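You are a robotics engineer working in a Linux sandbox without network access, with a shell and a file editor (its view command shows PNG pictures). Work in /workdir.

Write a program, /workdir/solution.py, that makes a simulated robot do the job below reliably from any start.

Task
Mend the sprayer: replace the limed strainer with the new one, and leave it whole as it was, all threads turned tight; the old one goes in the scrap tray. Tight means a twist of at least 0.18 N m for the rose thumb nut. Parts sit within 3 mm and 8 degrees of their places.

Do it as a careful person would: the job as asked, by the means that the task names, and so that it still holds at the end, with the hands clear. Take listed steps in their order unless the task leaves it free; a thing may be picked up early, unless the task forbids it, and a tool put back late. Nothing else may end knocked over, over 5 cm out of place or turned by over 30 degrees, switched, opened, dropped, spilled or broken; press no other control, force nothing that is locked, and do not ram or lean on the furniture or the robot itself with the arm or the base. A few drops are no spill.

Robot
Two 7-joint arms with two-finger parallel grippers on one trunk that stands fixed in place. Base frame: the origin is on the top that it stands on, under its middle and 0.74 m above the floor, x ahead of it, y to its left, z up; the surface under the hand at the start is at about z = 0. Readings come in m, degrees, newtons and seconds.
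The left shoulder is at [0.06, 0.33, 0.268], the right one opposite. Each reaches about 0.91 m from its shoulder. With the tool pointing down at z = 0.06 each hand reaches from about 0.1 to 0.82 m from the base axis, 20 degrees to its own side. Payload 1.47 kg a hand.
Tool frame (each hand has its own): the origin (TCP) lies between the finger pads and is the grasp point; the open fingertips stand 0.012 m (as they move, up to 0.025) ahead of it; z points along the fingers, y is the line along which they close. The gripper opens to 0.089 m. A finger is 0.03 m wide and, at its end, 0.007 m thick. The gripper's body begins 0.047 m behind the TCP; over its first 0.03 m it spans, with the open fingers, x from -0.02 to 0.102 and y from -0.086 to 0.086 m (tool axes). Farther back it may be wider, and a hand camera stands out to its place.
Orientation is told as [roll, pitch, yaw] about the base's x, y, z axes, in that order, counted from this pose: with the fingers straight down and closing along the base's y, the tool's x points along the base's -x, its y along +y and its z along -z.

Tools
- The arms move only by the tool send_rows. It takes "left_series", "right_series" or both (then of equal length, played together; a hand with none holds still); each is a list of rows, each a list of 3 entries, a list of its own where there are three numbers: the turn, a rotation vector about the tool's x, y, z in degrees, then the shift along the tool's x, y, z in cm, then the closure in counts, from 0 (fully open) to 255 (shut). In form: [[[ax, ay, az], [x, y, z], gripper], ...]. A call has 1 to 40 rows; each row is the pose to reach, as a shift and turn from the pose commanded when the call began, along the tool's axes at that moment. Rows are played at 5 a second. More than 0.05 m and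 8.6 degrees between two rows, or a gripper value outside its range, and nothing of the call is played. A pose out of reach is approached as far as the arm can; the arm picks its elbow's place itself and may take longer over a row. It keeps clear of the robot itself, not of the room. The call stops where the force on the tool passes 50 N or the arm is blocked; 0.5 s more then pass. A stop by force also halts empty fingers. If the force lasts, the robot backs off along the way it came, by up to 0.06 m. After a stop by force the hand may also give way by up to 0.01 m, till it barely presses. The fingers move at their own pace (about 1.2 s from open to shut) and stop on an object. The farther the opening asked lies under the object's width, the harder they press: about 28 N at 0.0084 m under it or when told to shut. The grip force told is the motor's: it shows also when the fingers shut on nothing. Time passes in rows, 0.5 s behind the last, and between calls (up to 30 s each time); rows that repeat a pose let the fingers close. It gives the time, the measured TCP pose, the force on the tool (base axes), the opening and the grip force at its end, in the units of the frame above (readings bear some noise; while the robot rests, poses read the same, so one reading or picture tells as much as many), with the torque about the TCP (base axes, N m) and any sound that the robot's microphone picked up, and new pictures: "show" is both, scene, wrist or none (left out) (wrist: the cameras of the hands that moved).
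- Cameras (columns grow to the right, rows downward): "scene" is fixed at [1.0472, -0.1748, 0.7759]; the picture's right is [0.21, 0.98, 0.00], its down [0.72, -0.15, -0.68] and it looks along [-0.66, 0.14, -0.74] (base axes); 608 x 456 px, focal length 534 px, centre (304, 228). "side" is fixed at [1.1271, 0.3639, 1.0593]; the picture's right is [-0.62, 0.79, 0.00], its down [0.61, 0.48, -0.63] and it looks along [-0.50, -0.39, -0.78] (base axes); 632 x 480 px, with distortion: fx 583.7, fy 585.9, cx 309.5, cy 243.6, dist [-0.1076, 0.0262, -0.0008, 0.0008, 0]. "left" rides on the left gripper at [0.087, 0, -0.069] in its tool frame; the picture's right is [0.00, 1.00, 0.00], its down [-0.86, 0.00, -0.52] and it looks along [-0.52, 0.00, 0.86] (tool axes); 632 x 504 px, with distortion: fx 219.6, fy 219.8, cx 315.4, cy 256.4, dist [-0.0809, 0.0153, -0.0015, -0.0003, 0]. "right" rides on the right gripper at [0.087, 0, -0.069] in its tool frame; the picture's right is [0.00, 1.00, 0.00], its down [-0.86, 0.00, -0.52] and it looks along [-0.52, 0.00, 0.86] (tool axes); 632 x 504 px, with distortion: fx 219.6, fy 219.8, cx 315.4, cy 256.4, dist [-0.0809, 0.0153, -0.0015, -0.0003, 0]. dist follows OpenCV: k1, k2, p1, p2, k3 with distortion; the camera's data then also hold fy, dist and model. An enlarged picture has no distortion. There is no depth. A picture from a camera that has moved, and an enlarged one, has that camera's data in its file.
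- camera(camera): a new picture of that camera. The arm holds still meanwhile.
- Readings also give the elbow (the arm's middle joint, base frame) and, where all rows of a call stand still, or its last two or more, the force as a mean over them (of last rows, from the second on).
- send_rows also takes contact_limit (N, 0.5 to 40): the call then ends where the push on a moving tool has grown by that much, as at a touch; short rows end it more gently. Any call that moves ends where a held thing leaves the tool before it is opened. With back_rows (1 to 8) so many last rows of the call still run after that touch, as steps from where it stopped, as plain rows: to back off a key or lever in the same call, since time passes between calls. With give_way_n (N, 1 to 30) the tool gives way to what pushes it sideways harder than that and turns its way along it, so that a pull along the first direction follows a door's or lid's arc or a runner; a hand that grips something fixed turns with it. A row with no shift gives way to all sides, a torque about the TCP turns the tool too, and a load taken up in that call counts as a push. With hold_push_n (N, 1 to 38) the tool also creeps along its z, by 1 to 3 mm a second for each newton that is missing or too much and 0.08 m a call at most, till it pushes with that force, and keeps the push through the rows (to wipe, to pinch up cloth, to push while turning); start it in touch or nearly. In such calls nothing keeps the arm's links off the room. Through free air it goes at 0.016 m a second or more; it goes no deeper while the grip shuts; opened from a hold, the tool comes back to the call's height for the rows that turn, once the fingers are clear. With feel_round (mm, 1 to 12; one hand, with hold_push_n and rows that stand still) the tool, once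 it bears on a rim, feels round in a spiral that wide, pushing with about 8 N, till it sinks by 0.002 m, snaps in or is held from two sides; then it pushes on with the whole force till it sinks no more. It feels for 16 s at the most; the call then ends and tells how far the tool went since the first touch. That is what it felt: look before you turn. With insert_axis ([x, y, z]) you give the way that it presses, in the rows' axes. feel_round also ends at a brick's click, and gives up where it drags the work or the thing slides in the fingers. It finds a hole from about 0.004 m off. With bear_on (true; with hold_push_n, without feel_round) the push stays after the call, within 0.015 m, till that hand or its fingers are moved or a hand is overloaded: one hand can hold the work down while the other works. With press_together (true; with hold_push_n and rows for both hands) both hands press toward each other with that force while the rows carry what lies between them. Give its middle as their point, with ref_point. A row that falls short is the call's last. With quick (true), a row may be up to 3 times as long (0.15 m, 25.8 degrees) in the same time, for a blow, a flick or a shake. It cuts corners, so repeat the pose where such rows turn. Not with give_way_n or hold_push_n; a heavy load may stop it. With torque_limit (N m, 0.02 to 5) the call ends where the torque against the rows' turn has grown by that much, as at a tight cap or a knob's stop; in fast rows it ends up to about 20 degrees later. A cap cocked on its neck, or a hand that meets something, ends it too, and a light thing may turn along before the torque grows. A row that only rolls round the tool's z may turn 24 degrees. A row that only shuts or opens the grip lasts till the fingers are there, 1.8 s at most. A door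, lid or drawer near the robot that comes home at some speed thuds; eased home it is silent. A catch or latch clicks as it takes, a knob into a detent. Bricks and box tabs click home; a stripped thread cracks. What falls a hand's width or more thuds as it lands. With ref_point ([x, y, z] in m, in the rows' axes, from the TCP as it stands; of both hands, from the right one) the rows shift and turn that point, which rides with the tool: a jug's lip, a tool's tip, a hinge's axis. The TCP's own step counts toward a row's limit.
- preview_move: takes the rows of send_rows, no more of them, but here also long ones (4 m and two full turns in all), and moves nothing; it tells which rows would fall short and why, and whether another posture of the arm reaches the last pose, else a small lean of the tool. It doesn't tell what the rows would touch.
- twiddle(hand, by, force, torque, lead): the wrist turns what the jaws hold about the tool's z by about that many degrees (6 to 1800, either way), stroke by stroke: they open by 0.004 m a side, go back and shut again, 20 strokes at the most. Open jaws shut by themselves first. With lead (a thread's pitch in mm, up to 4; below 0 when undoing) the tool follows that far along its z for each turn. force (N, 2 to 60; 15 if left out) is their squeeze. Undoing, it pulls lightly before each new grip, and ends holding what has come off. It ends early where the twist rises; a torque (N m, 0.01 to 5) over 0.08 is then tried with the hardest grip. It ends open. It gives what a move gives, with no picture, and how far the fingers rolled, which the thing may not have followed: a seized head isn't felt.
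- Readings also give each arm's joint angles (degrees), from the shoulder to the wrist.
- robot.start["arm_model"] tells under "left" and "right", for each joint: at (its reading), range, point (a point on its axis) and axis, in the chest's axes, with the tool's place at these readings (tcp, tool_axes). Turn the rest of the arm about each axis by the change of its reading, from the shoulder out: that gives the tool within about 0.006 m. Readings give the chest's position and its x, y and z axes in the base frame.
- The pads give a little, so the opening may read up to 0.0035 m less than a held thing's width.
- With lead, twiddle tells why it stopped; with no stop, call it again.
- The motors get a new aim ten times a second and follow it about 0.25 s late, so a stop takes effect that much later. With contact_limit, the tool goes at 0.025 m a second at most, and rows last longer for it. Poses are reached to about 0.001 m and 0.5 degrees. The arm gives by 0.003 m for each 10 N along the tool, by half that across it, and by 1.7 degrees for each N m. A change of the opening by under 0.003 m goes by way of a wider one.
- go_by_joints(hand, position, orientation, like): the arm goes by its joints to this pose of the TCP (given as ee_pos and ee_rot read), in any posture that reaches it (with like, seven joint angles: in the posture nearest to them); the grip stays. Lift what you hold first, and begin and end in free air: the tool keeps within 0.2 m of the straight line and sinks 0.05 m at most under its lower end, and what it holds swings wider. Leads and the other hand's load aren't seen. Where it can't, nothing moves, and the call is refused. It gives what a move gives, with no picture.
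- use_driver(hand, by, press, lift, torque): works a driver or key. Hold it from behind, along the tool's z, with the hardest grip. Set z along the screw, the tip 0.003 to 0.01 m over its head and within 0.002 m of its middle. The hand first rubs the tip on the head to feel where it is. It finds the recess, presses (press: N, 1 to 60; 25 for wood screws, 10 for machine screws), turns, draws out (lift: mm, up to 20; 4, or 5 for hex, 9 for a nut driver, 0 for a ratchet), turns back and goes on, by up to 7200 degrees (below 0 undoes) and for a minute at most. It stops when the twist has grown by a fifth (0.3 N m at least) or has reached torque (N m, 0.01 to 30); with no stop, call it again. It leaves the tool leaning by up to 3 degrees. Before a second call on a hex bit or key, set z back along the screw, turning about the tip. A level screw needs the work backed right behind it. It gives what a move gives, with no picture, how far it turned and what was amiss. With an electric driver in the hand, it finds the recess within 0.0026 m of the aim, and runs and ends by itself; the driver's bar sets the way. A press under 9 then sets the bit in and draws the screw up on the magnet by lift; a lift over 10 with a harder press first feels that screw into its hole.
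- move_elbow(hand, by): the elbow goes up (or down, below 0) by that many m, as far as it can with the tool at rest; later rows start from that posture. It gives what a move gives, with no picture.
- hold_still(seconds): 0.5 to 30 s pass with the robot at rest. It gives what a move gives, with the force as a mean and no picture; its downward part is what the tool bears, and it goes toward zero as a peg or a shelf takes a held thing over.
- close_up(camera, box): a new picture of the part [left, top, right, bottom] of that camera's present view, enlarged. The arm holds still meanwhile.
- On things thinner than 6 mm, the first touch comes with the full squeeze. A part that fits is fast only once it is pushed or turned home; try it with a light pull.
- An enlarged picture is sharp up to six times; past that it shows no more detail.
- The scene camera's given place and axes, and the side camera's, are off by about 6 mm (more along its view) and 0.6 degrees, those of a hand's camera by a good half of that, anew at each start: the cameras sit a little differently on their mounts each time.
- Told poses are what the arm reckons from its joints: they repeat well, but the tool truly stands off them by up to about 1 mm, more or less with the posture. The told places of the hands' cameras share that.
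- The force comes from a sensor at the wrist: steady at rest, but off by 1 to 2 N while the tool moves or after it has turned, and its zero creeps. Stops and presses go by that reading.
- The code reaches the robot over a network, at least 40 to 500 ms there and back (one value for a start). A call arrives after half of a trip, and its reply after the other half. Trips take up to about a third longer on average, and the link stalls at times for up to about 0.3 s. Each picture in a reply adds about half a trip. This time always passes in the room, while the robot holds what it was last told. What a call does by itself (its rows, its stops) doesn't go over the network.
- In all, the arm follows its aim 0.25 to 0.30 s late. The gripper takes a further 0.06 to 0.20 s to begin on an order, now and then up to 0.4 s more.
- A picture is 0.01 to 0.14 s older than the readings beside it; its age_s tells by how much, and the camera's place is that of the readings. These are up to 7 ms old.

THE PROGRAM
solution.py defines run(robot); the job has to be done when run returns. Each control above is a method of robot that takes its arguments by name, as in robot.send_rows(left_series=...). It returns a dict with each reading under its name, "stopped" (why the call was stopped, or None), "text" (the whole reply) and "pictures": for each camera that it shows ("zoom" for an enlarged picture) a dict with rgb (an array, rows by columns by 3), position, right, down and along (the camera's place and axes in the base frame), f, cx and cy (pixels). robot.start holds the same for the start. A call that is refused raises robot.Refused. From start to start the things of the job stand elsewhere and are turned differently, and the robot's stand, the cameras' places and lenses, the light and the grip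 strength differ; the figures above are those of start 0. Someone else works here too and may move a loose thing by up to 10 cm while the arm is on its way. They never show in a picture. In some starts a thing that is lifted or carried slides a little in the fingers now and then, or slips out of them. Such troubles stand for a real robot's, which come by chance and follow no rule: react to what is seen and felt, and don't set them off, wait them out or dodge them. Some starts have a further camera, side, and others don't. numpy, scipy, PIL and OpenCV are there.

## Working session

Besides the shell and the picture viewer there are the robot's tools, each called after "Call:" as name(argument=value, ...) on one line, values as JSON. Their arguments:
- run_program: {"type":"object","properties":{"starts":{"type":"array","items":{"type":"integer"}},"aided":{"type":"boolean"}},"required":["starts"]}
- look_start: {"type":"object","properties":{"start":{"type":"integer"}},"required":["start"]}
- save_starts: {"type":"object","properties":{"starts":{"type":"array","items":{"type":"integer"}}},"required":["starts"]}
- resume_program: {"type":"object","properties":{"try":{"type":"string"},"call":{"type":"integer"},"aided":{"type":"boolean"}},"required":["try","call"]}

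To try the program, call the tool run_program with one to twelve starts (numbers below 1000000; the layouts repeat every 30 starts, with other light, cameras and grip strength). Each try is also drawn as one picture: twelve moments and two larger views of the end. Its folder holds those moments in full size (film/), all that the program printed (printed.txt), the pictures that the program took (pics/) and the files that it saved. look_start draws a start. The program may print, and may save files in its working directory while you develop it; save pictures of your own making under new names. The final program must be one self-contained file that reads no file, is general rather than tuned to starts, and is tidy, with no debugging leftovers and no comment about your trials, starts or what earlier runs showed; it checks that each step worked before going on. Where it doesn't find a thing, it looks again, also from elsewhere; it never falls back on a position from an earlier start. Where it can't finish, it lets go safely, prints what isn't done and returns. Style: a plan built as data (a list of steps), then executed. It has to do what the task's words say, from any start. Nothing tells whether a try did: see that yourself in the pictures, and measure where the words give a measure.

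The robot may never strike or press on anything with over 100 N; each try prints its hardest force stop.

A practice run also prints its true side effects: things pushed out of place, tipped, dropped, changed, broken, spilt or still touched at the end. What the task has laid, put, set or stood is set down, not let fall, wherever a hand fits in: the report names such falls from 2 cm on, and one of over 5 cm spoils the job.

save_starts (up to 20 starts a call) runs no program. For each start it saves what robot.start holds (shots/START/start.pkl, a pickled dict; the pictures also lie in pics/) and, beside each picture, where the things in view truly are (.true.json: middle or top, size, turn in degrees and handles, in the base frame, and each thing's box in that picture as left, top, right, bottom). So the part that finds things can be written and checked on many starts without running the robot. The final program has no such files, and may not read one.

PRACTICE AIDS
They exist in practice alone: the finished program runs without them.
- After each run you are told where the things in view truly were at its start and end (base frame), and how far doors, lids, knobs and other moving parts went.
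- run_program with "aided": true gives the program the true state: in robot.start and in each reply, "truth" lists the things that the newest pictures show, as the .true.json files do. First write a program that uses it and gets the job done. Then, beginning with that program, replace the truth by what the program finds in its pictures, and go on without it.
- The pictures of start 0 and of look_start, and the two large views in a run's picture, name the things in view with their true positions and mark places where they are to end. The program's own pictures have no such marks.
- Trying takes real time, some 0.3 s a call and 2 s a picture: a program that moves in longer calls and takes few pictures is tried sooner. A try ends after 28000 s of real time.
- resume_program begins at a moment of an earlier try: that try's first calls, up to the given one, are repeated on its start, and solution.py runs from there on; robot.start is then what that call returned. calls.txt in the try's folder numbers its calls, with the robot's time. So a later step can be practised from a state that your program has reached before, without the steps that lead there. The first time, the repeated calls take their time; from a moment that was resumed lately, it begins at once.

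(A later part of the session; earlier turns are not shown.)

```bash
cd /workdir; cat src/b_vision.py
```

```text
# --------------------------------------------------------------------- seeing

def ramp(values, start, width):
    return np.clip((values - start) / width + 0.5, 0, 1)


def blurred(image, sigma):
    return cv2.GaussianBlur(image, (0, 0), max(float(sigma), 0.3))


def white_balance(rgb):
    """Channel gains that make the grey things in a picture neutral."""
    image = rgb.astype(np.float32) / 255
    _, saturation, value = cv2.split(cv2.cvtColor(image, cv2.COLOR_RGB2HSV))
    greys = image[(saturation < 0.25) & (value > 0.2) & (value < 0.95)]
    if len(greys) < 1000:
        return np.ones(3, np.float32)
    return 1 / np.median(greys / greys.mean(1, keepdims=True), 0)


class View:
    """A picture with its camera. mount corrects the camera's told place and axes."""

    def __init__(self, camera, picture, gains, mount):
        told = np.array([picture["right"], picture["down"], picture["along"]], float).T
        self.camera = camera
        self.origin = picture["position"] + told @ mount[:3]
        self.axes = told @ rotation(mount[3:])
        self.focal = np.array([picture["f"], picture.get("fy", picture["f"])])
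        self.middle = np.array([picture["cx"], picture["cy"]]) - 0.5
        self.distortion = picture.get("dist", np.zeros(5))
        self.image = picture["rgb"].astype(np.float32) * (gains / 255).astype(np.float32)
        self.size = np.array(self.image.shape[1::-1])
        self._tints, self._edges = {}, {}

    def project(self, points):
        x, y, z = np.moveaxis((points - self.origin) @ self.axes, -1, 0)
        x, y = x / np.maximum(z, 1e-3), y / np.maximum(z, 1e-3)
        k1, k2, p1, p2, _ = self.distortion
        r2 = x * x + y * y
        if k1 or k2:
            gain = 1 + r2 * (k1 + k2 * r2)
            x, y = (x * gain + 2 * p1 * x * y + p2 * (r2 + 2 * x * x),
                    y * gain + 2 * p2 * x * y + p1 * (r2 + 2 * y * y))
        pixels = np.stack([x, y], -1) * self.focal + self.middle
        return np.where(((z > 0.01) & (r2 < 5))[..., None], pixels, -1000.0)

    def inside(self, pixels):
        return np.all((pixels >= 0) & (pixels <= self.size - 1), -1)

    def scale(self, point):
        """Pixels per metre at a point."""
        return self.focal[0] / np.linalg.norm(point - self.origin)

    def onto_height(self, point, z):
        """Slides a point along its line of sight to a known height."""
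        ray = point - self.origin
        return self.origin + ray * (z - self.origin[2]) / ray[2]

    @cached_property
    def hsv(self):
        return cv2.split(cv2.cvtColor(blurred(self.image, 0.8), cv2.COLOR_RGB2HSV))

    def tint(self, colour):
        """For each pixel, how much it has that colour, from 0 to 1."""
        if colour not in self._tints:
            hue, saturation, value = self.hsv
            low, high, pale, deep = COLOURS[colour]
            off = np.abs(wrap(hue - (low + high) / 2))
            self._tints[colour] = (ramp(off, (high - low) / 2, -6) * ramp(saturation, pale, 0.1)
                                   * ramp(saturation, deep, -0.1) * ramp(value, 0.09, 0.06))
        return self._tints[colour]

    @cached_property
    def _edge_field(self):
        """Edge strength, evened out locally, times (cos, sin) of twice the normal's angle."""
        logs = np.log(blurred(self.image, 1.3) + 0.08)
        grey = logs.mean(2, keepdims=True)
        layers = np.concatenate([grey, 1.5 * (logs - grey)], 2)
        dx, dy = (cv2.Sobel(layers, cv2.CV_32F, *order) / 8 for order in ((1, 0), (0, 1)))
        xx, yy, xy = (dx * dx).sum(2), (dy * dy).sum(2), (dx * dy).sum(2)
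        strength = np.sqrt(xx + yy) + 1e-6
        grain = 0.005 + 2.5 * np.median(strength)
        peak = cv2.dilate(strength, np.ones((7, 7), np.uint8))
        weight = 1 / (peak ** 2 + grain ** 2)
        return np.stack([(xx - yy) * weight, 2 * xy * weight], -1).astype(np.float32)

    def edges(self, sigma):
        """The edge field, spread over about sigma pixels."""
        sigma = max(1, round(sigma))
        if sigma not in self._edges:
            self._edges[sigma] = blurred(self._edge_field, sigma) * float(np.hypot(1, sigma / 1.5))
        return self._edges[sigma]


def sample(image, pixels):
    """Bilinear values of an image at an array of pixels; zero outside it."""
    flat = pixels.reshape(-1, 2).astype(np.float32)
    padded = np.concatenate([flat, np.zeros((-len(flat) % 512, 2), np.float32)])
    values = cv2.remap(image, padded.reshape(-1, 512, 2), None, cv2.INTER_LINEAR)
    return values.reshape(len(padded), -1)[:len(flat)].reshape(pixels.shape[:-1] + image.shape[2:])


def outline(part, from_above):
    """Points and tangents of a part's visible edges, and points on its wall.

    They are given about its waist, with x toward the camera and z on its axis.
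    """
    def arc(radius, depth, angles):
        out = heading(angles)
        return radius * out + (part.waist - depth) * UP, np.cross(UP, out)

    rings = part.top_rings if from_above else part.bottom_rings
    bands = part.bands if part is not STUD else ()
    curves = [arc(r, depth, np.arange(0, 360, 10 if r > 0.6 * part.radius else 24)) for r, depth in rings]
    curves += [arc(part.radius, depth, spread(70, 10)) for depth in bands]
    depths = np.linspace(part.bands[0], part.bands[-1], 12)[1:-1]
    for depth in depths:
        curves.append((arc(part.radius, depth, np.array([-84.0, 84.0]))[0], np.array([UP, UP])))
    wall = np.concatenate([arc(part.radius, depth, spread(60, 20))[0] for depth in depths[1::2]])
    if part is not ROSE:
        radius, depth = rings[0]
        wall = np.concatenate([wall, arc(0.75 * radius, depth, np.arange(0, 360, 12))[0]])
    points, tangents = (np.concatenate(column) for column in zip(*curves))
    return points, tangents, wall


def match(view, part, poses, slack):
    """How well the edges and the colour agree with poses (rows of centre and axis)."""
    centres, axes = poses[:, :3], unit(poses[:, 3:])
    sight = view.origin - centres
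    rise = np.sum(sight * axes, 1)
    near = unit(sight - rise[:, None] * axes)
    frames = np.stack([near, np.cross(axes, near), axes], 1)
    edges = view.edges(slack * view.scale(np.round(centres.mean(0), 2)))
    edge, colour = np.zeros(len(poses)), np.zeros(len(poses))
    for from_above in (True, False):
        rows = (rise > 0) == from_above
        if rows.any():
            points, tangents, wall = (local @ frames[rows] for local in outline(part, from_above))
            centre = centres[rows, None]
            pixels = view.project(centre + points)
            u, v = np.moveaxis(unit(view.project(centre + points + 1e-4 * tangents) - pixels), -1, 0)
            found = sample(edges, pixels)
            edge[rows] = np.tanh(found[..., 0] * (v * v - u * u) - found[..., 1] * 2 * u * v).mean(1)
            colour[rows] = sample(view.tint(part.colour), view.project(centre + wall)).mean(1)
    return edge, colour


class Fit(NamedTuple):
    pose: Pose
    edge: float
    colour: float

    @property
    def good(self):
        return self.edge > 0.25 and self.colour > 0.2

    @property
    def merit(self):
        return self.edge + 0.3 * self.colour


def refine(view, part, pose, shifts, turns):
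    """Fits a part's outline near a pose, free along shifts and about turns."""
    shifts, turns = np.reshape(shifts, (-1, 3)), np.reshape(turns, (-1, 3))
    top = pose.centre + part.waist * pose.axis

    def poses(values):
        axes = unit(pose.axis + np.cross(values[:, len(shifts):] @ turns, pose.axis))
        return np.hstack([top + values[:, :len(shifts)] @ shifts - part.waist * axes, axes])

    values = np.zeros(len(shifts) + len(turns))
    for slack, step, weight in ((0.0008, 0.001, 0.3), (0.0003, 0.0004, 0.1), (0.00012, 0.0002, 0.0)):
        steps = [step] * len(shifts) + [step / part.radius] * len(turns)
        values, _ = climb(lambda v: np.dot((1, weight), match(view, part, poses(v), slack)), values, steps, 1)
    found = poses(values[None])
    edge, colour = match(view, part, found, 0.0002)
    return Fit(Pose(found[0, :3], found[0, 3:]), float(edge[0]), float(colour[0]))


def fit_part(view, part, guesses, shifts, turns=()):
    """The best fit that the most promising of many guessed poses lead to."""
    starts = best_of(lambda poses: np.dot((1, 0.5), match(view, part, poses, 0.001)), guesses, 3)
    fits = [refine(view, part, Pose(start[:3], start[3:]), shifts, turns) for start in starts]
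    return max(fits, key=lambda fit: fit.merit)


def guesses_round(centre, axis, reach, step=0.002):
    """Poses on a level grid round a centre."""
    centres = centre + grid(spread(reach, step), spread(reach, step), [0.0])
    return np.hstack([centres, np.broadcast_to(axis, centres.shape)])


def fit_upright(view, part, centre, reach):
    """Fits a part that stands upright at a known height."""
    return fit_part(view, part, guesses_round(centre, UP, reach, min(0.002, reach / 4)), np.eye(3)[:2])


def behind_leaflet(leaflet, origin, points):
    """Which points the leaflet's sheet hides from a camera."""
    eye, ends = seen_from(leaflet, origin), seen_from(leaflet, points)
    normal = np.array([0, -LEAFLET_TOP, LEAFLET_LEAN])
    with np.errstate(divide="ignore", invalid="ignore"):
        share = (eye @ normal) / ((eye - ends) @ normal)
        hit = eye + (ends - eye) * share[..., None]
    return ((share > 0) & (share < 1.05) & (np.abs(hit[..., 0]) < LEAFLET_WIDTH / 2 + 0.015)
            & (hit[..., 2] > 0.02) & (hit[..., 2] < LEAFLET_TOP + 0.01))


def sightings(views, colour, radius, height, leaflet=None):
    """Places where blobs of a colour and size show: (point, views that show it), best first."""
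    cell = 0.004
    xs, ys = np.arange(-0.35, 1.05, cell), np.arange(-0.9, 0.9, cell)
    points = grid(xs, ys, [height]).reshape(len(xs), len(ys), 3)
    answers = []
    for view in views:
        tint = sample(view.tint(colour), view.project(points))
        if leaflet is not None:
            tint[behind_leaflet(leaflet, view.origin, points)] = 0
        blob = blurred(tint, 0.7 * radius / cell) - 1.2 * blurred(tint, 2.2 * radius / cell)
        answers.append(blurred(cv2.dilate(np.clip(blob, 0, 1), np.ones((5, 5), np.uint8)), 2))
    total, found = np.sum(answers, 0), []
    while len(found) < 5 and total.max() > 0.06:
        index = np.unravel_index(np.argmax(total), total.shape)
        order = np.argsort([-answer[index] for answer in answers])
        found.append((points[index], [views[k] for k in order if answers[k][index] > 0.03]))
        total[np.linalg.norm(points - points[index], axis=-1) < 0.04 + radius] = 0
    return found


def find_handle(views, axis):
    """The yaw at which the sprayer's black handle leaves its head."""
    yaws = np.arange(-180.0, 180.0, 2.0)
    places = grid([axis[0]], [axis[1]], yaws)
    spine = placed(places, grid(np.linspace(0.06, 0.17, 12), spread(0.008, 0.008), [0.056]))
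    darkness = np.zeros(len(yaws))
    for view in views:
        value = view.hsv[2]
        dark = ramp(value / np.median(value), 0.45, -0.3) * ramp(view.hsv[1], 0.4, -0.1)
        seen = sample(dark, view.project(spine)).mean(1)
        darkness += seen - 0.5 * (np.roll(seen, 12) + np.roll(seen, -12))
    return float(yaws[np.argmax(darkness)]), float(darkness.max())


def find_leaflet(views, near):
    """The middle of the leaflet's front edge, by its print, and how well that agrees."""
    def scorer(shrink):
        ink = cv2.resize(LEAFLET_INK, None, fx=1 / shrink, fy=1 / shrink, interpolation=cv2.INTER_AREA)
        up, across = ((np.arange(n) + 0.5) / n for n in ink.shape)
        up, across = grid(1 - up, across - 0.5).T
        sheet = np.stack([across * LEAFLET_WIDTH, up * LEAFLET_LEAN, up * LEAFLET_TOP], 1)
        shades = [-np.log(0.1 + blurred(view.image.mean(2), 0.006 * shrink * view.scale(near)))
                  for view in views]

        def score(places):
            points, total = placed(places, sheet), np.zeros(len(places))
            normals = unit(LEAFLET_LEAN * UP + LEAFLET_TOP * heading(places[:, 2] - 90))
            for view, shade in zip(views, shades):
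                rows = np.sum(unit(view.origin - points.mean(1)) * normals, 1) > 0.2
                if rows.any():
                    pixels = view.project(points[rows])
                    weights = view.inside(pixels)
                    count = weights.sum(1, keepdims=True) + 1e-6
                    a, b = (weights * (v - (weights * v).sum(1, keepdims=True) / count)
                            for v in (sample(shade, pixels), ink.ravel()))
                    agreement = (a * b).sum(1) / np.sqrt(((a * a).sum(1) + 0.1) * (b * b).sum(1) + 1e-6)
                    total[rows] += np.maximum(agreement, 0) ** 3 * weights.mean(1)
            return total
        return score

    places = grid(near[0] + spread(0.45, 0.025), near[1] + spread(0.45, 0.025), np.arange(0, 360, 10.0))
    coarse, fine = scorer(2), scorer(1)
    starts = [climb(coarse, start, (0.012, 0.012, 5), 1)[0] for start in best_of(coarse, places, 12)]
    place, value = max((climb(fine, start, (0.008, 0.008, 3), 2) for start in starts), key=lambda r: r[1])
    return Place(*place), value


def fit_tray(views, near):
    """The tray's place near a point, and how well its red outline agrees."""
    def border(margin, z):
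        a, b, t = TRAY_HALF[0] + margin, TRAY_HALF[1] + margin, spread(0.8, 0.2)
        return np.concatenate([grid(a * t, [-b, b], [z]), grid([-a, a], b * t, [z])])

    reds = [blurred(view.tint("red"), 0.0015 * view.scale(near)) for view in views]

    def score(places):
        total = np.zeros(len(places))
        for view, red in zip(views, reds):
            rim, beside, below = (sample(red, view.project(placed(places, border(*shape))))
                                  for shape in ((-0.004, TRAY_TOP), (0.005, TRAY_TOP), (0.005, 0)))
            total += rim.mean(1) - np.minimum(beside, below).mean(1)
        return total / len(views)

    places = grid(near[0] + spread(0.06, 0.006), near[1] + spread(0.06, 0.006), np.arange(0, 180, 10.0))
    place, value = max((climb(score, start, (0.003, 0.003, 4), 2) for start in best_of(score, places, 4)),
                       key=lambda result: result[1])
    return Place(*place), value


def solve_mount(views, points, height):
    """How a hand camera sits off its told place, from views of one point at a known height.

    Gives the correction, the point and the largest disagreement that is left.
    """
    rows, sides = [np.diag([1 / 0.004] * 3 + [1 / 0.4] * 3 + [0, 0])], [np.zeros(8)]
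    for view, point in zip(views, points):
        ray = unit(point - view.origin)
        weight = (np.eye(3) - 0.75 * np.outer(ray, ray)) / 0.0002
        turning = np.radians(np.cross(view.axes.T, point - view.origin).T)
        rows.append(weight @ np.hstack([view.axes, turning, -np.eye(3)[:, :2]]))
        sides.append(weight @ (height * UP - point))
    matrix, side = np.vstack(rows), np.concatenate(sides)
    answer = np.linalg.lstsq(matrix, side, rcond=None)[0]
    return answer[:6], at_height(answer[6:], height), 0.0002 * np.abs(matrix @ answer - side)[8:].max()


class Eyes:
    """Takes pictures, and keeps what is known about each camera."""

    def __init__(self, robot, arms):
        self.robot, self.arms = robot, arms
        self.first = robot.start["pictures"]
        self.gains = {name: white_balance(picture["rgb"]) for name, picture in self.first.items()}
        self.mounts = {name: np.zeros(6) for name in self.first}
        self.first_tools = {side: arm.tool for side, arm in arms.items()}

    def view(self, camera, picture):
        return View(camera, picture, self.gains[camera], self.mounts[camera])

    def first_views(self):
        return [self.view(camera, picture) for camera, picture in self.first.items()]

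    def look(self, camera):
        return self.view(camera, self.robot.camera(camera=camera)["pictures"][camera])

    def zoom(self, camera, point, reach):
        """An enlarged picture that shows about that far round a point."""
        wide = self.view(camera, self.first[camera])
        if camera in self.arms:
            point = self.first_tools[camera].outward(self.arms[camera].tool.inward(point))
        sight = unit(point - wide.origin)
        across = unit(np.cross(sight, wide.axes[:, 1]))
        ring = reach * heading(np.arange(0, 360, 45))[:, :2] @ [across, np.cross(sight, across)]
        pixels = wide.project(point + ring)
        low = np.clip(pixels.min(0), 0, wide.size - 24)
        high = np.clip(pixels.max(0), low + 24, wide.size)
        reply = self.robot.close_up(camera=camera, box=[*low.tolist(), *high.tolist()])
        return self.view(camera, reply["pictures"]["zoom"])
```

```bash
cd /workdir; cat src/c_bench.py src/d_arm.py
```

```text
# ------------------------------------------------------------------ the bench

SHOULDERS = {"left": np.array([0.06, 0.33, 0.268]), "right": np.array([0.06, -0.33, 0.268])}


class Block(NamedTuple):
    """An obstacle that stands on the bench: a rectangle, widened by a margin."""
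    place: Place
    middle: tuple
    half: tuple
    margin: float
    top: float

    def beside(self, points):
        out = np.abs(seen_from(self.place, points)[..., :2] - self.middle) - self.half
        return np.linalg.norm(np.maximum(out, 0), axis=-1) + np.minimum(out.max(-1), 0) - self.margin

    def distance(self, points):
        beside, above = self.beside(points), points[..., 2] - self.top
        return np.hypot(np.maximum(beside, 0), np.maximum(above, 0)) + np.minimum(np.maximum(beside, above), 0)


def post(point, radius, top):
    return Block(Place(point[0], point[1], 0.0), (0, 0), (0, 0), radius, top)


ROBOT_BODY = [post((0, 0), 0.025, 1.0), Block(Place(0, 0, 0), (0, 0), (0.03, 0), 0.045, 0.11),
              *(post(shoulder, 0.065, 0.2) for shoulder in SHOULDERS.values())]


@dataclass
class Bench:
    """What is known about where everything is."""
    stud: np.ndarray = None         # the point on the bench under the stud
    handle: float = None            # yaw of the sprayer's handle
    leaflet: Place = None
    tray: Place = None
    on_stud: list = field(default_factory=lambda: [OLD, ROSE, NUT])
    loose: dict = field(default_factory=dict)

    def along_handle(self, middle, half, top):
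        return Block(Place(*self.stud[:2], self.handle), middle, half, 0, top)

    def floors(self):
        """The raised surfaces on which a part can rest."""
        found = []
        if self.handle is not None:
            found.append(self.along_handle((0.075, 0), (0.125, 0.06), PLATE_TOP))
        if self.tray is not None:
            found.append(Block(self.tray, (0, 0), TRAY_HALF, 0, TRAY_FLOOR))
        return found

    def floor(self, point, reach=0.0):
        """Height of the highest surface within reach of a point."""
        return max([block.top for block in self.floors() if block.beside(point) < reach], default=0.0)

    def in_tray(self, point):
        return bool(np.all(np.abs(seen_from(self.tray, point)[:2]) < TRAY_HALF))

    def blocks(self, skip):
        found = list(ROBOT_BODY)
        if self.stud is not None:
            found += [post(self.stud, 0.03, OLD.seat), post(self.stud, STUD.radius, STUD_TOP)]
            found += [post(self.stud, part.radius, part.seat + part.height) for part in self.on_stud]
        if self.handle is not None:
            found.append(self.along_handle((0.115, -0.01), (0.095, 0.036), 0.075))
        if self.tray is not None:
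            a, b = TRAY_HALF
            for sign in (-1, 1):
                found.append(Block(self.tray, (sign * (a - 0.002), 0), (0, b), 0.002, TRAY_TOP))
                found.append(Block(self.tray, (0, sign * (b - 0.002)), (a, 0), 0.002, TRAY_TOP))
        return found + [post(pose.centre, part.radius + 0.002, pose.centre[2] + part.radius)
                        for part, pose in self.loose.items() if part is not skip]

    def distance(self, points, skip=None):
        """From each point to the nearest thing that stands on the bench."""
        distances = [block.distance(points) for block in self.blocks(skip)]
        if self.leaflet is not None:
            local = seen_from(self.leaflet, points)
            front = local @ unit(np.array([0, -LEAFLET_TOP, LEAFLET_LEAN]))
            back = (local - [0, LEAFLET_DEPTH, 0]) @ unit(np.array([0, LEAFLET_TOP, LEAFLET_DEPTH - LEAFLET_LEAN]))
            section = np.max([front, back, local[..., 2] - LEAFLET_TOP], 0)
            end = np.abs(local[..., 0]) - LEAFLET_WIDTH / 2
            distances.append(np.where(end > 0, np.hypot(end, np.maximum(section, 0)), section) - 0.01)
        return np.min(distances, 0)


# ------------------------------------------------------------------- the arms

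FULL_OPENING = 0.0897
PAD_WIDTH = 0.03
UPPER_ARM, FOREARM = 0.2977, 0.3512
ROLL_LIMIT = 135.0
HAND_CAMERA = np.array([0.087, 0.0, -0.069])


class Slipped(Setback):
    """The part that was held has left the fingers."""


class Tool(NamedTuple):
    """A pose of the tool: its TCP, and its axes as columns."""
    position: np.ndarray
    axes: np.ndarray

    def outward(self, point):
        return self.position + self.axes @ point

    def inward(self, point):
        return self.axes.T @ (point - self.position)

    def shifted(self, shift):
        return Tool(self.position + shift, self.axes)

    def backed_off(self, distance):
        return self.shifted(-distance * self.axes[:, 2])


class Load(NamedTuple):
    """A part in the fingers, with its pose in the tool's frame."""
    part: Part
    pose: Pose


def tool_axes(yaw, tilt=0.0):
    """Fingers down with the camera on the side of yaw, then leant so that the camera rises."""
    out, sine, cosine = heading(yaw), np.sin(np.radians(tilt)), np.cos(np.radians(tilt))
    return np.column_stack([cosine * out + sine * UP, np.cross(out, UP), sine * out - cosine * UP])


def fingertip(opening):
    """How far the fingertips stand ahead of the TCP."""
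    return float(np.interp(opening, (0, 0.024, 0.04, 0.059, 0.075, 0.089),
                           (0.0243, 0.025, 0.024, 0.0212, 0.017, 0.012)))


def finger_balls(opening):
    """Balls (x, y, z, radius) in the tool's frame that cover the fingers."""
    half, tip = opening / 2, fingertip(opening)
    finger = [(x, half + y, tip - back, radius) for x in (-0.011, 0, 0.011)
              for y, back, radius in ((0.004, 0.005, 0.005), (0.006, 0.018, 0.007), (0.009, 0.035, 0.008))]
    return np.array([(x, side * y, z, radius) for x, y, z, radius in finger for side in (-1, 1)])


def hand_balls(opening):
    """The same for the knuckles, the gripper's body, its camera and the wrist."""
    half = opening / 2
    paired = [(0, half + 0.018, -0.035, 0.014), (0, half + 0.03, -0.058, 0.014),
              (0, 0.032, -0.068, 0.024), (0, 0.018, -0.105, 0.036), (0.089, 0.008, -0.075, 0.02)]
    single = [(0, 0, -0.068, 0.024), (-0.044, 0, -0.093, 0.02), (-0.044, 0, -0.113, 0.02),
              (0.06, 0, -0.105, 0.015), *((0, 0, z, 0.048) for z in (-0.15, -0.19, -0.23, -0.27))]
    return np.array(single + [(x, side * y, z, radius) for x, y, z, radius in paired for side in (-1, 1)])


class Arm:
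    """One arm: its readings, its moves, and what it needs to keep clear of the bench."""

    def __init__(self, robot, side, bench):
        self.robot, self.side, self.bench = robot, side, bench
        self.shoulder = SHOULDERS[side]
        self.reading = robot.start
        self.aim = self.tool            # the pose that is commanded
        self.opening = FULL_OPENING     # the opening that is commanded
        self.load = None

    # readings

    @property
    def tool(self):
        turn = Rotation.from_euler("xyz", self.reading[f"{self.side}_ee_rot"], degrees=True)
        return Tool(np.array(self.reading[f"{self.side}_ee_pos"]), turn.as_matrix() @ tool_axes(180.0))

    @property
    def width(self):
        return self.reading[f"{self.side}_width"]

    @property
    def twist(self):
        """The torque on the tool about the vertical."""
        return self.reading[f"{self.side}_moment"][2]

    def grips(self, part):
        return abs(self.width - 2 * part.radius) < 0.0045

    # the arm's shape

    def bearing(self, point):
        return float(np.degrees(np.arctan2(point[1] - self.shoulder[1], point[0] - self.shoulder[0])))

    def stance(self, tool, roll_near=0.0):
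        """A pose as the shoulder sees it: distance, bearing, height, two leans and roll."""
        bearing, lean = self.bearing(tool.position), swing(-UP, tool.axes[:, 2])
        camera_side = rotation(-lean) @ tool.axes[:, 0]
        roll = np.degrees(np.arctan2(camera_side[1], camera_side[0])) - bearing
        return np.array([flat_distance(tool.position, self.shoulder), bearing, tool.position[2],
                         *(rotation(-UP * bearing) @ lean)[:2], roll_near + wrap(roll - roll_near)])

    def tool_at(self, stance):
        distance, bearing, height, lean_x, lean_y, roll = stance
        return Tool(at_height(self.shoulder + distance * heading(bearing), height),
                    rotation(UP * bearing) @ rotation([lean_x, lean_y, 0]) @ tool_axes(roll))

    @property
    def present_stance(self):
        last_joint = self.reading[f"{self.side}_joint angles"][6]
        return self.stance(self.aim, last_joint if self.side == "left" else -last_joint)

    def assess(self, tools, opening, skip=None, fingers=True, loaded=False):
        """For each pose: the least gap to anything, and how far the wrist is from the shoulder."""
        positions, axes = (np.array(column) for column in zip(*tools))
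        out, pointing = unit((positions - self.shoulder) * [1, 1, 0]), axes[:, :, 2]
        wrist = positions - 0.247 * pointing - 0.076 * unit(np.cross(pointing, np.cross(out, pointing)))
        span = np.linalg.norm(wrist - self.shoulder, axis=1, keepdims=True)
        line = (wrist - self.shoulder) / span
        along = (UPPER_ARM ** 2 - FOREARM ** 2 + span ** 2) / (2 * span)
        rise = np.sqrt(np.maximum(UPPER_ARM ** 2 - along ** 2, 0))
        elbow = self.shoulder + along * line + rise * unit(np.cross(line, np.cross(UP, out)))
        forearm = wrist[:, None] + np.linspace(0, 1, 8)[:, None] * (elbow - wrist)[:, None]
        gaps = [self.bench.distance(forearm, skip) - 0.055, forearm[..., 2] - 0.065]

        def spots(balls):
            return positions[:, None] + balls[:, :3] @ axes.transpose(0, 2, 1)

        balls = hand_balls(opening)
        gaps.append(spots(balls)[..., 2] - balls[:, 3] + 0.006)
        if fingers:
            balls = np.vstack([balls, finger_balls(opening)])
        if loaded:
            part, pose = self.load
            balls = np.vstack([balls, [*pose.centre, np.hypot(part.radius, part.foot)]])
        gaps.append(self.bench.distance(spots(balls), skip) - balls[:, 3])
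        ahead = np.sum((wrist - self.shoulder) * out, 1) > 0.06
        return np.hstack(gaps).min(1), np.where(ahead, span[:, 0], 0.0)

    def strain(self, tools, opening, skip=None, fingers=True):
        """How awkward each pose is; infinite where it is blocked or out of reach."""
        gaps, spans = self.assess(tools, opening, skip, fingers)
        rolls = np.array([self.stance(tool)[5] for tool in tools])
        cost = (50 * np.maximum(0.025 - gaps, 0) + 25 * np.maximum(spans - 0.625, 0)
                + 15 * np.maximum(0.18 - spans, 0) + np.abs(rolls - self.present_stance[5]) / 400)
        possible = (gaps > 0.003) & (spans > 0.142) & (spans < 0.642) & (np.abs(rolls) < ROLL_LIMIT + 20)
        return np.where(possible, cost, np.inf)

    # rows

    def rows(self, tools):
        closure = int(np.clip(round(255 * (1 - self.opening / FULL_OPENING)), 0, 255))
        return [[rotation_vector(self.aim.axes.T @ tool.axes).round(4).tolist(),
                 (100 * self.aim.inward(tool.position)).round(4).tolist(), closure] for tool in tools]

    def reaches(self, tools):
        thinned = tools[::-1][::len(tools) // 40 + 1][::-1]
        try:
            reply = self.robot.preview_move(**{f"{self.side}_series": self.rows(thinned)})
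        except self.robot.Refused:
            return False
        return "every row is in reach" in reply["text"]

    def play(self, tools, **limits):
        """Plays up to 40 poses. Tells whether one of the limits ended the move."""
        self.reading = self.robot.send_rows(**{f"{self.side}_series": self.rows(tools)}, **limits)
        stopped, short = self.reading["stopped"], "out of reach" in self.reading["text"]
        if stopped and "on the row's line" in stopped:
            way = unit(tools[-1].position - self.aim.position)
            self.aim = tools[-1].shifted(way * np.dot(self.tool.position - tools[-1].position, way))
        elif stopped or short or "hold_push_n" in limits:
            self.aim = self.tool
        else:
            self.aim = tools[-1]
        if self.load and not self.grips(self.load.part):
            raise Slipped(f"the {self.load.part.name} left the fingers")
        if short:
            raise Setback("the arm fell short of a pose")
        if stopped and not limits:
            raise Setback(stopped)
        return bool(stopped)

    def follow(self, tools):
        """Moves through free air, and corrects the record of the commanded pose by the readings."""
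        for first in range(0, len(tools), 40):
            self.play(tools[first:first + 40])
        turn = rotation_vector(self.tool.axes @ self.aim.axes.T)
        self.aim = Tool(0.7 * self.aim.position + 0.3 * self.tool.position, rotation(0.3 * turn) @ self.aim.axes)

    # simple moves

    def line(self, goal, step=0.02, start=None):
        start = start or self.aim
        shift, turn = goal.position - start.position, rotation_vector(goal.axes @ start.axes.T)
        count = int(max(np.linalg.norm(shift) / step, np.linalg.norm(turn) / 7)) + 1
        return [Tool(start.position + shift * share, rotation(turn * share) @ start.axes)
                for share in np.arange(1, count + 1) / count]

    def glide(self, goal):
        self.follow(self.line(goal))

    def feel(self, shift, force, speed):
        """Shifts the tool till it meets that force. Tells whether it did."""
        tools = self.line(self.aim.shifted(shift), speed / 5)
        return any(self.play(tools[first:first + 40], contact_limit=force) for first in range(0, len(tools), 40))

    def set_opening(self, opening):
        self.opening = opening
        self.play([self.aim])

    def release(self, opening):
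        self.load = None
        self.set_opening(opening)

    def roll(self, angle, opening, rise=0.0, step=23.0, **limits):
        """Sets the fingers, then turns about the tool's axis, counter-clockwise seen from above."""
        count = int(np.ceil(max(abs(angle), 1) / step))
        shares = np.arange(0 if opening != self.opening else 1, count + 1) / count
        self.opening = opening
        return self.play([Tool(self.aim.backed_off(rise * share).position,
                               self.aim.axes @ rotation(-UP * angle * share)) for share in shares], **limits)

    # longer ways

    def ways(self, goal):
        """Clear ways to a pose, round the shoulder and over what is between; the lowest first."""
        start, end = self.present_stance, self.stance(goal)
        opening = self.width if self.load else max(self.width, self.opening)
        heights = [0.0] + [z for z in np.arange(0.08, 0.39, 0.03) if z > min(start[2], end[2])]
        for height in heights:
            corners = np.array([start, start, end, end])
            corners[1:3, 2] = np.maximum(corners[1:3, 2], height)
            stances = [start]
            for a, b in zip(corners, corners[1:]):
                change = b - a
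                length = np.linalg.norm([change[0], np.radians(change[1]) * max(a[0], b[0]), change[2]])
                turn = abs(change[1] + change[5]) + np.hypot(*change[3:5])
                turn += abs(change[5]) * np.radians(max(np.hypot(*a[3:5]), np.hypot(*b[3:5])))
                count = int(np.ceil(max(length / 0.035, turn / 8)))
                stances += [a + change * (k + 1) / count for k in range(count)]
            tools = [self.tool_at(stance) for stance in stances]
            halfway = [self.tool_at((a + b) / 2) for a, b in zip(stances, stances[1:])]
            gaps, spans = self.assess([tools[0], goal] + tools + halfway, opening, loaded=bool(self.load))
            ends = np.array([tool.position for tool in (tools[0], goal)])
            away = np.linalg.norm([tool.position - ends for tool in tools + halfway], axis=2)
            wanted = np.minimum(0.02, (gaps[:2] - 0.003 + 0.1 * np.maximum(away - 0.1, 0)).min(1))
            if np.all(gaps[2:] >= wanted) and spans.max() <= max(0.645, spans[0]):
                yield tools[1:] or [goal]

    def travel(self, goal, then=None, opening=None):
        """Goes to a pose if it can, and if the pose then can be reached from there."""
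        self.opening = opening or self.opening
        onward = self.line(then, start=goal) if then else []
        for _, way in zip(range(2), self.ways(goal)):
            if self.reaches(way + onward):
                self.follow(way)
                return True
        return False

    def park(self):
        """Raises the hand in front of its own shoulder, out of the other arm's way."""
        roll = float(np.clip(self.present_stance[5], -ROLL_LIMIT, ROLL_LIMIT))
        inward = -np.sign(self.shoulder[1])
        stances = [(0.28, 15 * inward, 0.6, 0, 0, roll), (0.33, 15 * inward, 0.5, 0, 0, roll)]
        if self.aim.position[2] < 0.49 and not any(self.travel(self.tool_at(stance)) for stance in stances):
            raise Setback(f"the {self.side} arm cannot get out of the way")
```

```bash
cd /workdir; sed -n 1,420p src/e_job.py
```

```text
# -------------------------------------------------------------------- the job

TILTS = (0, 15, -15, 30, -30, 42, -38, 52, 60)
FIRM, LIGHT = 0.0095, 0.0045     # how far the opening asked lies under a part's width
HOVER = 0.05


def lean_of(axis):
    """The tilt at which the tool holds upright a part whose axis, in the tool's frame, is this."""
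    return float(np.degrees(np.arctan2(axis[0], -axis[2])))


def resting_tilt(lean):
    """The tilt at which to set such a part down, and the quarter turns that it then lacks."""
    for quarters in (0, 1, -1, 2):
        tilt = wrap(lean + 90 * quarters)
        if min(TILTS) - 12 <= tilt <= max(TILTS) + 12:
            return float(np.clip(tilt, min(TILTS), max(TILTS))), abs(quarters)


def grasp_pose(part, centre, yaw, tilt, floor):
    """The tool's pose that has the pads on a part's wall and their low corner off the floor."""
    axes, slope = tool_axes(yaw, tilt), np.radians(max(abs(tilt), 0.01))
    side = -1 if tilt < 0 else 1
    depth = min(part.bite - part.waist + 0.004 * np.sin(slope), max(centre[2] - floor - 0.003, 0.001))
    behind = depth * np.tan(slope)
    ahead = min(depth / np.tan(slope), PAD_WIDTH / np.cos(slope) - behind)
    offset = (0.5 + 0.25 * np.sin(slope)) * (ahead + behind) - behind
    corner = centre - depth * UP - side * offset * heading(yaw)
    return Tool(corner - axes @ [-side * PAD_WIDTH / 2, 0, fingertip(2 * part.radius)], axes)


def opening_for(part):
    return 2 * part.radius + 0.018


class Job:
    """The skills of which the plan is made. Each checks its result or raises Setback."""

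    def __init__(self, robot):
        self.bench = Bench()
        self.arms = {side: Arm(robot, side, self.bench) for side in SHOULDERS}
        self.arm = self.arms["right"]
        self.eyes = Eyes(robot, self.arms)
        self.overviews = self.eyes.first_views()
        self.rolls = (-ROLL_LIMIT, ROLL_LIMIT)      # how far the hand can roll over the stud

    # looking

    def close_up(self, point, reach):
        return self.eyes.zoom(self.arm.side, point, reach)

    def fresh_views(self, near):
        """New pictures, first from where the hand is and then from above other places."""
        fixed = [camera for camera in self.eyes.first if camera not in self.arms]
        yield [self.eyes.look(camera) for camera in [self.arm.side] + fixed]
        self.park_other_arm()
        distance = float(np.clip(flat_distance(near, self.arm.shoulder), 0.25, 0.6))
        bearing = self.arm.bearing(near)
        stances = [(distance, bearing, roll) for roll in (120, 0, -120)]
        stances += [(0.4, float(np.clip(bearing + aside, -55, 55)), roll) for aside in (-30, 30) for roll in (-90, 90)]
        for distance, bearing, roll in stances:
            if self.arm.travel(self.arm.tool_at((distance, bearing, 0.33, 0, 0, roll))):
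                yield [self.eyes.look(camera) for camera in [self.arm.side] + fixed]

    def seated(self, part):
        """Where a part's centre is when it rests on the stud."""
        return self.bench.stud + (part.seat + part.foot) * UP

    def fit_resting(self, view, part, near, reach):
        """Fits a loose part near a point, whether it stands, lies or is upside down."""
        floor = self.bench.floor(near)
        upright = fit_upright(view, part, view.onto_height(near, floor + part.foot), reach)
        if upright.good and upright.edge > 0.42:
            return upright
        lying = view.onto_height(near, floor + part.radius)
        guesses = np.vstack([guesses_round(lying, axis, reach, 0.003) for axis in heading(np.arange(0, 360, 15))])
        fits = [upright, fit_part(view, part, guesses, np.eye(3)[:2], UP)]
        guesses = guesses_round(view.onto_height(near, floor + part.waist), -UP, reach)
        fits.append(fit_part(view, part, guesses, np.eye(3)[:2]))
        return max(fits, key=lambda fit: fit.merit + 0.02 * fit.pose.axis[2])

    def spot_part(self, views, part):
        for point, seen_by in sightings(views, part.colour, part.radius, part.radius, self.bench.leaflet):
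            for wide in seen_by[:2]:
                view = self.eyes.zoom(wide.camera, point, 2 * part.radius + 0.02)
                fit = self.fit_resting(view, part, point, part.radius + 0.012)
                if fit.good:
                    self.bench.loose[part] = fit.pose
                    return True
        return False

    def spot_sprayer(self, views):
        for point, seen_by in sightings(views, ROSE.colour, ROSE.radius, ROSE.seat + ROSE.foot):
            for wide in sorted(seen_by[:3], key=lambda view: np.linalg.norm(view.origin - point)):
                fit = fit_upright(self.eyes.zoom(wide.camera, point, 0.08), ROSE, point, 0.05)
                if fit.good:
                    self.bench.stud = at_height(fit.pose.centre, 0)
                    return True
        return False

    def spot_leaflet(self, views):
        place, agreement = find_leaflet(views, self.bench.stud)
        if agreement > 0.2:
            self.bench.leaflet = place
        return agreement > 0.2

    def spot_tray(self, views):
        for point, seen_by in sightings(views, "red", TRAY_HALF[1], 0.02, self.bench.leaflet)[:2]:
            place, agreement = fit_tray(seen_by, point)
            if agreement > 0.4:
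                self.bench.tray = place
                return True
        return False

    def search(self, name, spot, near, views=None):
        """Looks for a thing, in the pictures at hand first, till spot finds it."""
        if not (views and spot(views)) and not any(spot(fresh) for fresh in self.fresh_views(near)):
            raise Setback(f"the {name} is nowhere to be seen")

    # getting ready

    def park_other_arm(self):
        for arm in self.arms.values():
            if arm is not self.arm:
                arm.park()

    def free_rolls(self, arm):
        """The longest run of roll angles at which a hand can hold the nut."""
        rolls = spread(ROLL_LIMIT, 15)
        tools = [grasp_pose(NUT, self.bench.stud + (ROSE_TOP + NUT.foot) * UP,
                            arm.bearing(self.bench.stud) + roll, 0, ROSE_TOP) for roll in rolls]
        costs = arm.strain(tools, opening_for(NUT), fingers=False)
        runs = np.split(np.arange(len(rolls)), np.flatnonzero(np.isinf(costs)))
        best = max((run[np.isfinite(costs[run])] for run in runs), key=len)
        return rolls[best], costs[best]

    def choose_arm(self):
        """Takes the arm that works most easily at the stud and at the things found so far."""
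        def cost(arm):
            rolls, costs = self.free_rolls(arm)
            if len(rolls) < 7:
                return 100 + flat_distance(self.bench.stud, arm.shoulder)
            total = 3 * costs.mean() - len(rolls) / 5 + 3 * abs(flat_distance(self.bench.stud, arm.shoulder) - 0.35)
            for pose in self.bench.loose.values():
                total += min([6] + [option[0] for option in self.grasps(arm, NEW, pose)])
            if self.bench.tray is not None:
                total += min(self.tray_tilt(arm)[1], 10)
            return total
        self.arm = min(self.arms.values(), key=cost)

    def survey(self):
        """Finds the sprayer, the leaflet, the tray and the new strainer, and picks the hand."""
        views = self.overviews
        self.search("sprayer", self.spot_sprayer, np.array([0.35, 0, 0]), self.views_if_unmoved())
        self.arm = min(self.arms.values(), key=lambda arm: flat_distance(self.bench.stud, arm.shoulder))
        self.search("leaflet", self.spot_leaflet, self.bench.stud, views)
        self.search("scrap tray", self.spot_tray, self.bench.stud, views)
        self.search(NEW.name, lambda fresh: self.spot_part(fresh, NEW), self.bench.stud, self.views_if_unmoved())
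        self.choose_arm()
        self.park_other_arm()

    def views_if_unmoved(self):
        """The first pictures, as long as the hands still are where they were taken."""
        return self.overviews if all(arm.reading is arm.robot.start for arm in self.arms.values()) else None

    def gauge(self):
        """Looks at the nut from all round, which tells both its place and the hand camera's."""
        arm, bench = self.arm, self.bench
        rolls, _ = self.free_rolls(arm)
        if len(rolls) < 5:
            raise Setback("the hand has no room to turn over the sprayer")
        self.rolls = (rolls[0], rolls[-1])
        self.eyes.mounts[arm.side] = np.zeros(6)
        rose, views, tops, wide = self.seated(ROSE), [], [], []
        order = np.linspace(*self.rolls, 4)[::-1 if arm.present_stance[5] > 0 else 1]
        for roll, height in zip(order, (0.215, 0.165, 0.215, 0.165)):
            tool = Tool(bench.stud + height * UP, tool_axes(arm.bearing(bench.stud) + roll))
            if not arm.travel(tool, opening=FULL_OPENING):
                continue
            view = self.close_up(rose + 0.01 * UP, 0.048)
            sight = unit(rose - view.origin)
            fit = fit_part(view, ROSE, guesses_round(rose, UP, 0.03), [*np.eye(3)[:2], 3 * sight])
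            nut = fit_upright(view, NUT, fit.pose.centre + (ROSE.waist + NUT.foot) * UP, 0.003)
            if fit.good and nut.good:
                views.append(view)
                tops.append(nut.pose.centre)
            if height > 0.2:
                wide.append(arm.robot.camera(camera=arm.side)["pictures"][arm.side])
        if len(views) < 3:
            raise Setback("the thumb nut is not seen clearly from above")
        mount, nut, misfit = solve_mount(views, tops, ROSE_TOP + NUT.foot)
        bench.stud = at_height(nut, 0)
        if misfit > 0.0008:
            raise Setback("the views of the thumb nut disagree")
        self.eyes.mounts[arm.side] = mount
        wide = [self.eyes.view(arm.side, picture) for picture in wide]
        self.overviews = self.overviews + wide
        bench.handle, darkness = find_handle(wide + self.overviews, bench.stud)
        if darkness < 0.8:
            raise Setback("the sprayer's handle is not seen")

    # taking

    def grasps(self, arm, part, pose, floor=None, wanted_tilt=0):
        """The ways in which a hand can take a part, as (cost, yaw, tilt, tool), the best first."""
        on_stud = floor is not None
        floor = floor if on_stud else self.bench.floor(pose.centre, part.radius + 0.025)
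        if abs(pose.axis[2]) > 0.9:
            yaws = arm.bearing(pose.centre) + spread(ROLL_LIMIT, 15)
        else:
            yaws = np.degrees(np.arctan2(pose.axis[1], pose.axis[0])) + np.array([0, 180])
        choices = list(product(yaws, TILTS))
        tools = [grasp_pose(part, pose.centre, yaw, tilt, floor) for yaw, tilt in choices]
        costs = np.max([arm.strain(poses, opening_for(part), part, fingers=not on_stud)
                        for poses in (tools, [tool.backed_off(HOVER) for tool in tools])], 0)
        costs += [abs(tilt - wanted_tilt) / 30 + 0.7 * (tilt != wanted_tilt)
                  + 5 * resting_tilt(lean_of(tool.axes.T @ pose.axis))[1] for (_, tilt), tool in zip(choices, tools)]
        return [(costs[k], *choices[k], tools[k]) for k in np.argsort(costs)[:12] if np.isfinite(costs[k])]

    def hover_for(self, part, options, distance=HOVER):
        """Brings the open hand before the best grasp that it can get to; gives its yaw and tilt."""
        for _, yaw, tilt, tool in options:
            if self.arm.travel(tool.backed_off(distance), then=tool, opening=opening_for(part)):
                return yaw, tilt
        raise Setback(f"the hand cannot get at the {part.name}")

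    def close_on(self, part, pose, tool):
        """From its place before a part, the hand goes in and grips it."""
        arm = self.arm
        distance = np.dot(tool.position - arm.aim.position, tool.axes[:, 2])
        arm.glide(tool.backed_off(distance))
        blocked = arm.feel(tool.position - arm.aim.position, 4, 0.022)
        if not blocked or np.linalg.norm(arm.tool.position - tool.position) < 0.003:
            arm.set_opening(2 * part.radius - FIRM)
        if not arm.grips(part):
            arm.set_opening(opening_for(part))
            arm.glide(tool.backed_off(distance))
            raise Setback(f"the fingers did not get hold of the {part.name}")
        self.note_load(part, pose)

    def note_load(self, part, pose):
        tool = self.arm.tool
        self.arm.load = Load(part, Pose(tool.inward(pose.centre) * [1, 0, 1], unit(tool.axes.T @ pose.axis * [1, 0, 1])))

    def pick_up(self, part):
        """Takes a loose part from the bench, looking for it anew if it is not where it was."""
        bench = self.bench
        for _ in range(5):
            if part not in bench.loose:
                self.search(part.name, lambda views: self.spot_part(views, part), self.arm.aim.position)
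            before = bench.loose[part]
            yaw, tilt = self.hover_for(part, self.grasps(self.arm, part, before))
            view = self.close_up(before.centre, part.radius + 0.028)
            fit = self.fit_resting(view, part, before.centre, 0.022)
            del bench.loose[part]
            if not fit.good:
                continue
            pose = fit.pose
            if flat_distance(pose.centre, before.centre) < 0.01 and angle_between(pose.axis, before.axis) < 15:
                yaw += swing(before.axis, pose.axis)[2]
                tool = grasp_pose(part, pose.centre, yaw, tilt, bench.floor(pose.centre, part.radius + 0.025))
                if np.isfinite(self.arm.strain([tool], opening_for(part))[0]):
                    self.close_on(part, pose, tool)
                    self.arm.glide(self.arm.aim.shifted(0.03 * UP))
                    return
            bench.loose[part] = pose
        raise Setback(f"the {part.name} is not seen clearly")

    def is_on_stud(self, part):
        """Looks from above whether a part rests on the stud."""
        centre = self.seated(part)
        if flat_distance(self.arm.aim.position, centre) > 0.03 or self.arm.aim.position[2] > 0.2:
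            self.hover_for(part, self.grasps(self.arm, part, Pose(centre, UP), part.seat), 0.06)
        view = self.close_up(centre + 0.008 * UP, part.radius + 0.018)
        fit = fit_upright(view, part, centre, 0.006)
        there = fit.good and flat_distance(fit.pose.centre, centre) < 0.0028
        if there and part is ROSE:
            tip = fit_upright(view, STUD, self.bench.stud + (STUD_TOP - STUD.waist) * UP, 0.002)
            if tip.good and flat_distance(tip.pose.centre, self.bench.stud) < 0.0015:
                self.bench.stud = at_height((tip.pose.centre + self.bench.stud) / 2, 0)
        return there

    def pull_off(self, part, tilt):
        """Lifts the rose or a strainer off the stud."""
        pose = Pose(self.seated(part), UP)
        yaw, tilt = self.hover_for(part, self.grasps(self.arm, part, pose, part.seat, tilt), 0.06)
        fit = fit_upright(self.close_up(pose.centre, part.radius + 0.018), part, pose.centre, 0.004)
        if not fit.good:
            raise Setback(f"the {part.name} is not seen on the stud")
        self.close_on(part, fit.pose, grasp_pose(part, fit.pose.centre, yaw, tilt, part.seat))
        self.lift_clear()

    def lift_clear(self):
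        """Raises the held part till its underside is over the stud's tip."""
        part = self.arm.load.part
        if self.arm.feel((STUD_TOP + 0.022 - self.load_height()) * UP, 10, 0.025):
            self.arm.release(opening_for(part))
            raise Setback(f"the {part.name} sticks on the stud")
        self.bench.on_stud.remove(part)

    def take(self, part, tilt=0):
        """Gets a part into the fingers from wherever it is."""
        if self.arm.load:
            return
        if part not in self.bench.on_stud:
            self.pick_up(part)
        elif part is NUT:
            self.undo_nut()
        else:
            self.pull_off(part, tilt)

    # holding

    def load_pose(self):
        tool, pose = self.arm.tool, self.arm.load.pose
        return Pose(tool.outward(pose.centre), tool.axes @ pose.axis)

    def load_height(self):
        return self.load_pose().centre[2] - self.arm.load.part.foot

    def inspect_load(self):
        """Measures how the part sits in the fingers. Tells whether it could be made out."""
        part, tool, expected = self.arm.load.part, self.arm.tool, self.load_pose()
        x, y, z = tool.axes.T
        view = self.close_up(expected.centre, part.radius + 0.018)
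        sight = unit(expected.centre - view.origin)
        moves = grid(spread(0.012, 0.002), spread(0.016, 0.002), spread(48, 8))
        guesses = np.hstack([expected.centre + moves[:, :2] @ [x, z],
                             rotation(np.outer(moves[:, 2], y)) @ expected.axis])
        fit = fit_part(view, part, guesses, [np.cross(sight, y), y, 3 * sight], y)
        unmoved = refine(view, part, expected, np.eye(3)[:2], ())
        if np.linalg.norm(unmoved.pose.centre - expected.centre) < 0.001 and unmoved.edge > 0.85 * fit.edge:
            fit = unmoved
        if fit.good:
            self.arm.load = Load(part, Pose(tool.inward(fit.pose.centre), tool.axes.T @ fit.pose.axis))
        return fit.good

    # setting down

    def free_spots(self, part):
        """Bare places on the bench near the sprayer, as (cost, point), the handiest first."""
        bench = self.bench
        points = bench.stud + grid(spread(0.24, 0.02), spread(0.24, 0.02), [0.0])
        room = np.min([bench.distance(points + 0.01 * UP)] + [floor.beside(points) + 0.02 for floor in bench.floors()], 0)
        disc = np.concatenate([(part.radius + 0.02) * share * heading(np.arange(0, 360, 20)) for share in (0.3, 0.65, 1)])
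        bare = np.zeros(len(points), bool)
        for view in self.overviews:
            pixels = view.project(points[:, None] + disc)
            _, saturation, value = (sample(layer, pixels) for layer in view.hsv)
            bare |= ((saturation.max(1) < 0.25) & (value.min(1) > np.maximum(0.7 * value.max(1), 0.15))
                     & ~behind_leaflet(bench.leaflet, view.origin, points))
        away = np.linalg.norm(points - bench.stud, axis=1)
        out = np.linalg.norm((points - self.arm.shoulder)[:, :2], axis=1)
        costs = (4 * away + 25 * np.maximum(part.radius + 0.075 - room, 0)
                 + 12 * np.maximum(np.abs(out - 0.44) - 0.17, 0))
        usable = np.flatnonzero(bare & (room > part.radius + 0.03) & (away < 0.25) & (out > 0.23) & (out < 0.68))
        return [(costs[k], points[k]) for k in usable[np.argsort(costs[usable])[:25]]]

    def tray_spots(self):
        offsets = grid(spread(0.036, 0.018), spread(0.02, 0.02), [TRAY_FLOOR])
        return list(zip(8 * np.linalg.norm(offsets[:, :2], axis=1), placed(self.bench.tray, offsets)))

    def placings(self, arm, load, spots, tilt):
        """Poses in which a held part just touches down, as (cost, tool), the best first."""
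        part, pose = load
        up = tool_axes(0.0, tilt)[2]
        upright = np.dot(up, pose.axis)
        below = max(part.foot * upright, -part.waist * upright) + part.radius * np.sqrt(max(1 - upright ** 2, 0))
        corners = grid([-PAD_WIDTH / 2, PAD_WIDTH / 2], [0.0], [fingertip(2 * part.radius)])
        below = max(below, ((pose.centre - corners) @ up).max())
        tools, costs = [], []
        for (cost, spot), roll in product(spots, spread(ROLL_LIMIT, 22.5)):
            axes = tool_axes(arm.bearing(spot) + roll, tilt)
            tools.append(Tool(spot + below * UP - axes @ pose.centre, axes))
            costs.append(cost + abs(tilt * np.sin(np.radians(roll))) / 100)
        if not tools:
            return []
        costs += np.max([arm.strain(poses, opening_for(part))
                         for poses in (tools, [tool.shifted(HOVER * UP) for tool in tools])], 0)
        return [(costs[k], tools[k]) for k in np.argsort(costs)[:36:3] if np.isfinite(costs[k])]

    def tray_tilt(self, arm):
        """The tilt at which a hand best sets a strainer into the tray, and its cost."""
        def cost(tilt):
            centre = OLD.foot * UP
            tool = grasp_pose(OLD, centre, 0.0, tilt, 0.0)
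            load = Load(OLD, Pose(tool.inward(centre), tool.axes.T @ UP))
            options = self.placings(arm, load, self.tray_spots(), tilt)
            return options[0][0] + abs(tilt) / 30 if options else np.inf

        best = (0, np.inf)
        for tilt in TILTS:
            if abs(tilt) / 30 < best[1]:
                best = min(best, (tilt, cost(tilt)), key=lambda option: option[1])
        return best

    def carry_over(self, options):
        """Carries the held part to just over the best of these poses that it can get to."""
        for _, tool in options:
            if self.arm.travel(tool.shifted(0.04 * UP), then=tool):
                return tool
        raise Setback(f"there is no place within reach for the {self.arm.load.part.name}")

    def set_down(self, tool):
        """Lowers the held part till it stands, lets go and draws back."""
        arm, part = self.arm, self.arm.load.part
        if not arm.feel(tool.position + 0.014 * UP - arm.aim.position, 3, 0.025):
            arm.feel(-0.02 * UP, 3, 0.01)
        if arm.tool.position[2] > tool.position[2] + 0.016:
            arm.glide(tool.shifted(0.05 * UP))
            raise Setback(f"something is in the way under the {part.name}")
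        pose = self.load_pose()
        arm.release(opening_for(part))
        self.bench.loose[part] = pose
        arm.glide(arm.aim.shifted(HOVER * unit(UP - arm.aim.axes[:, 2])))

    def put_on_bench(self):
```

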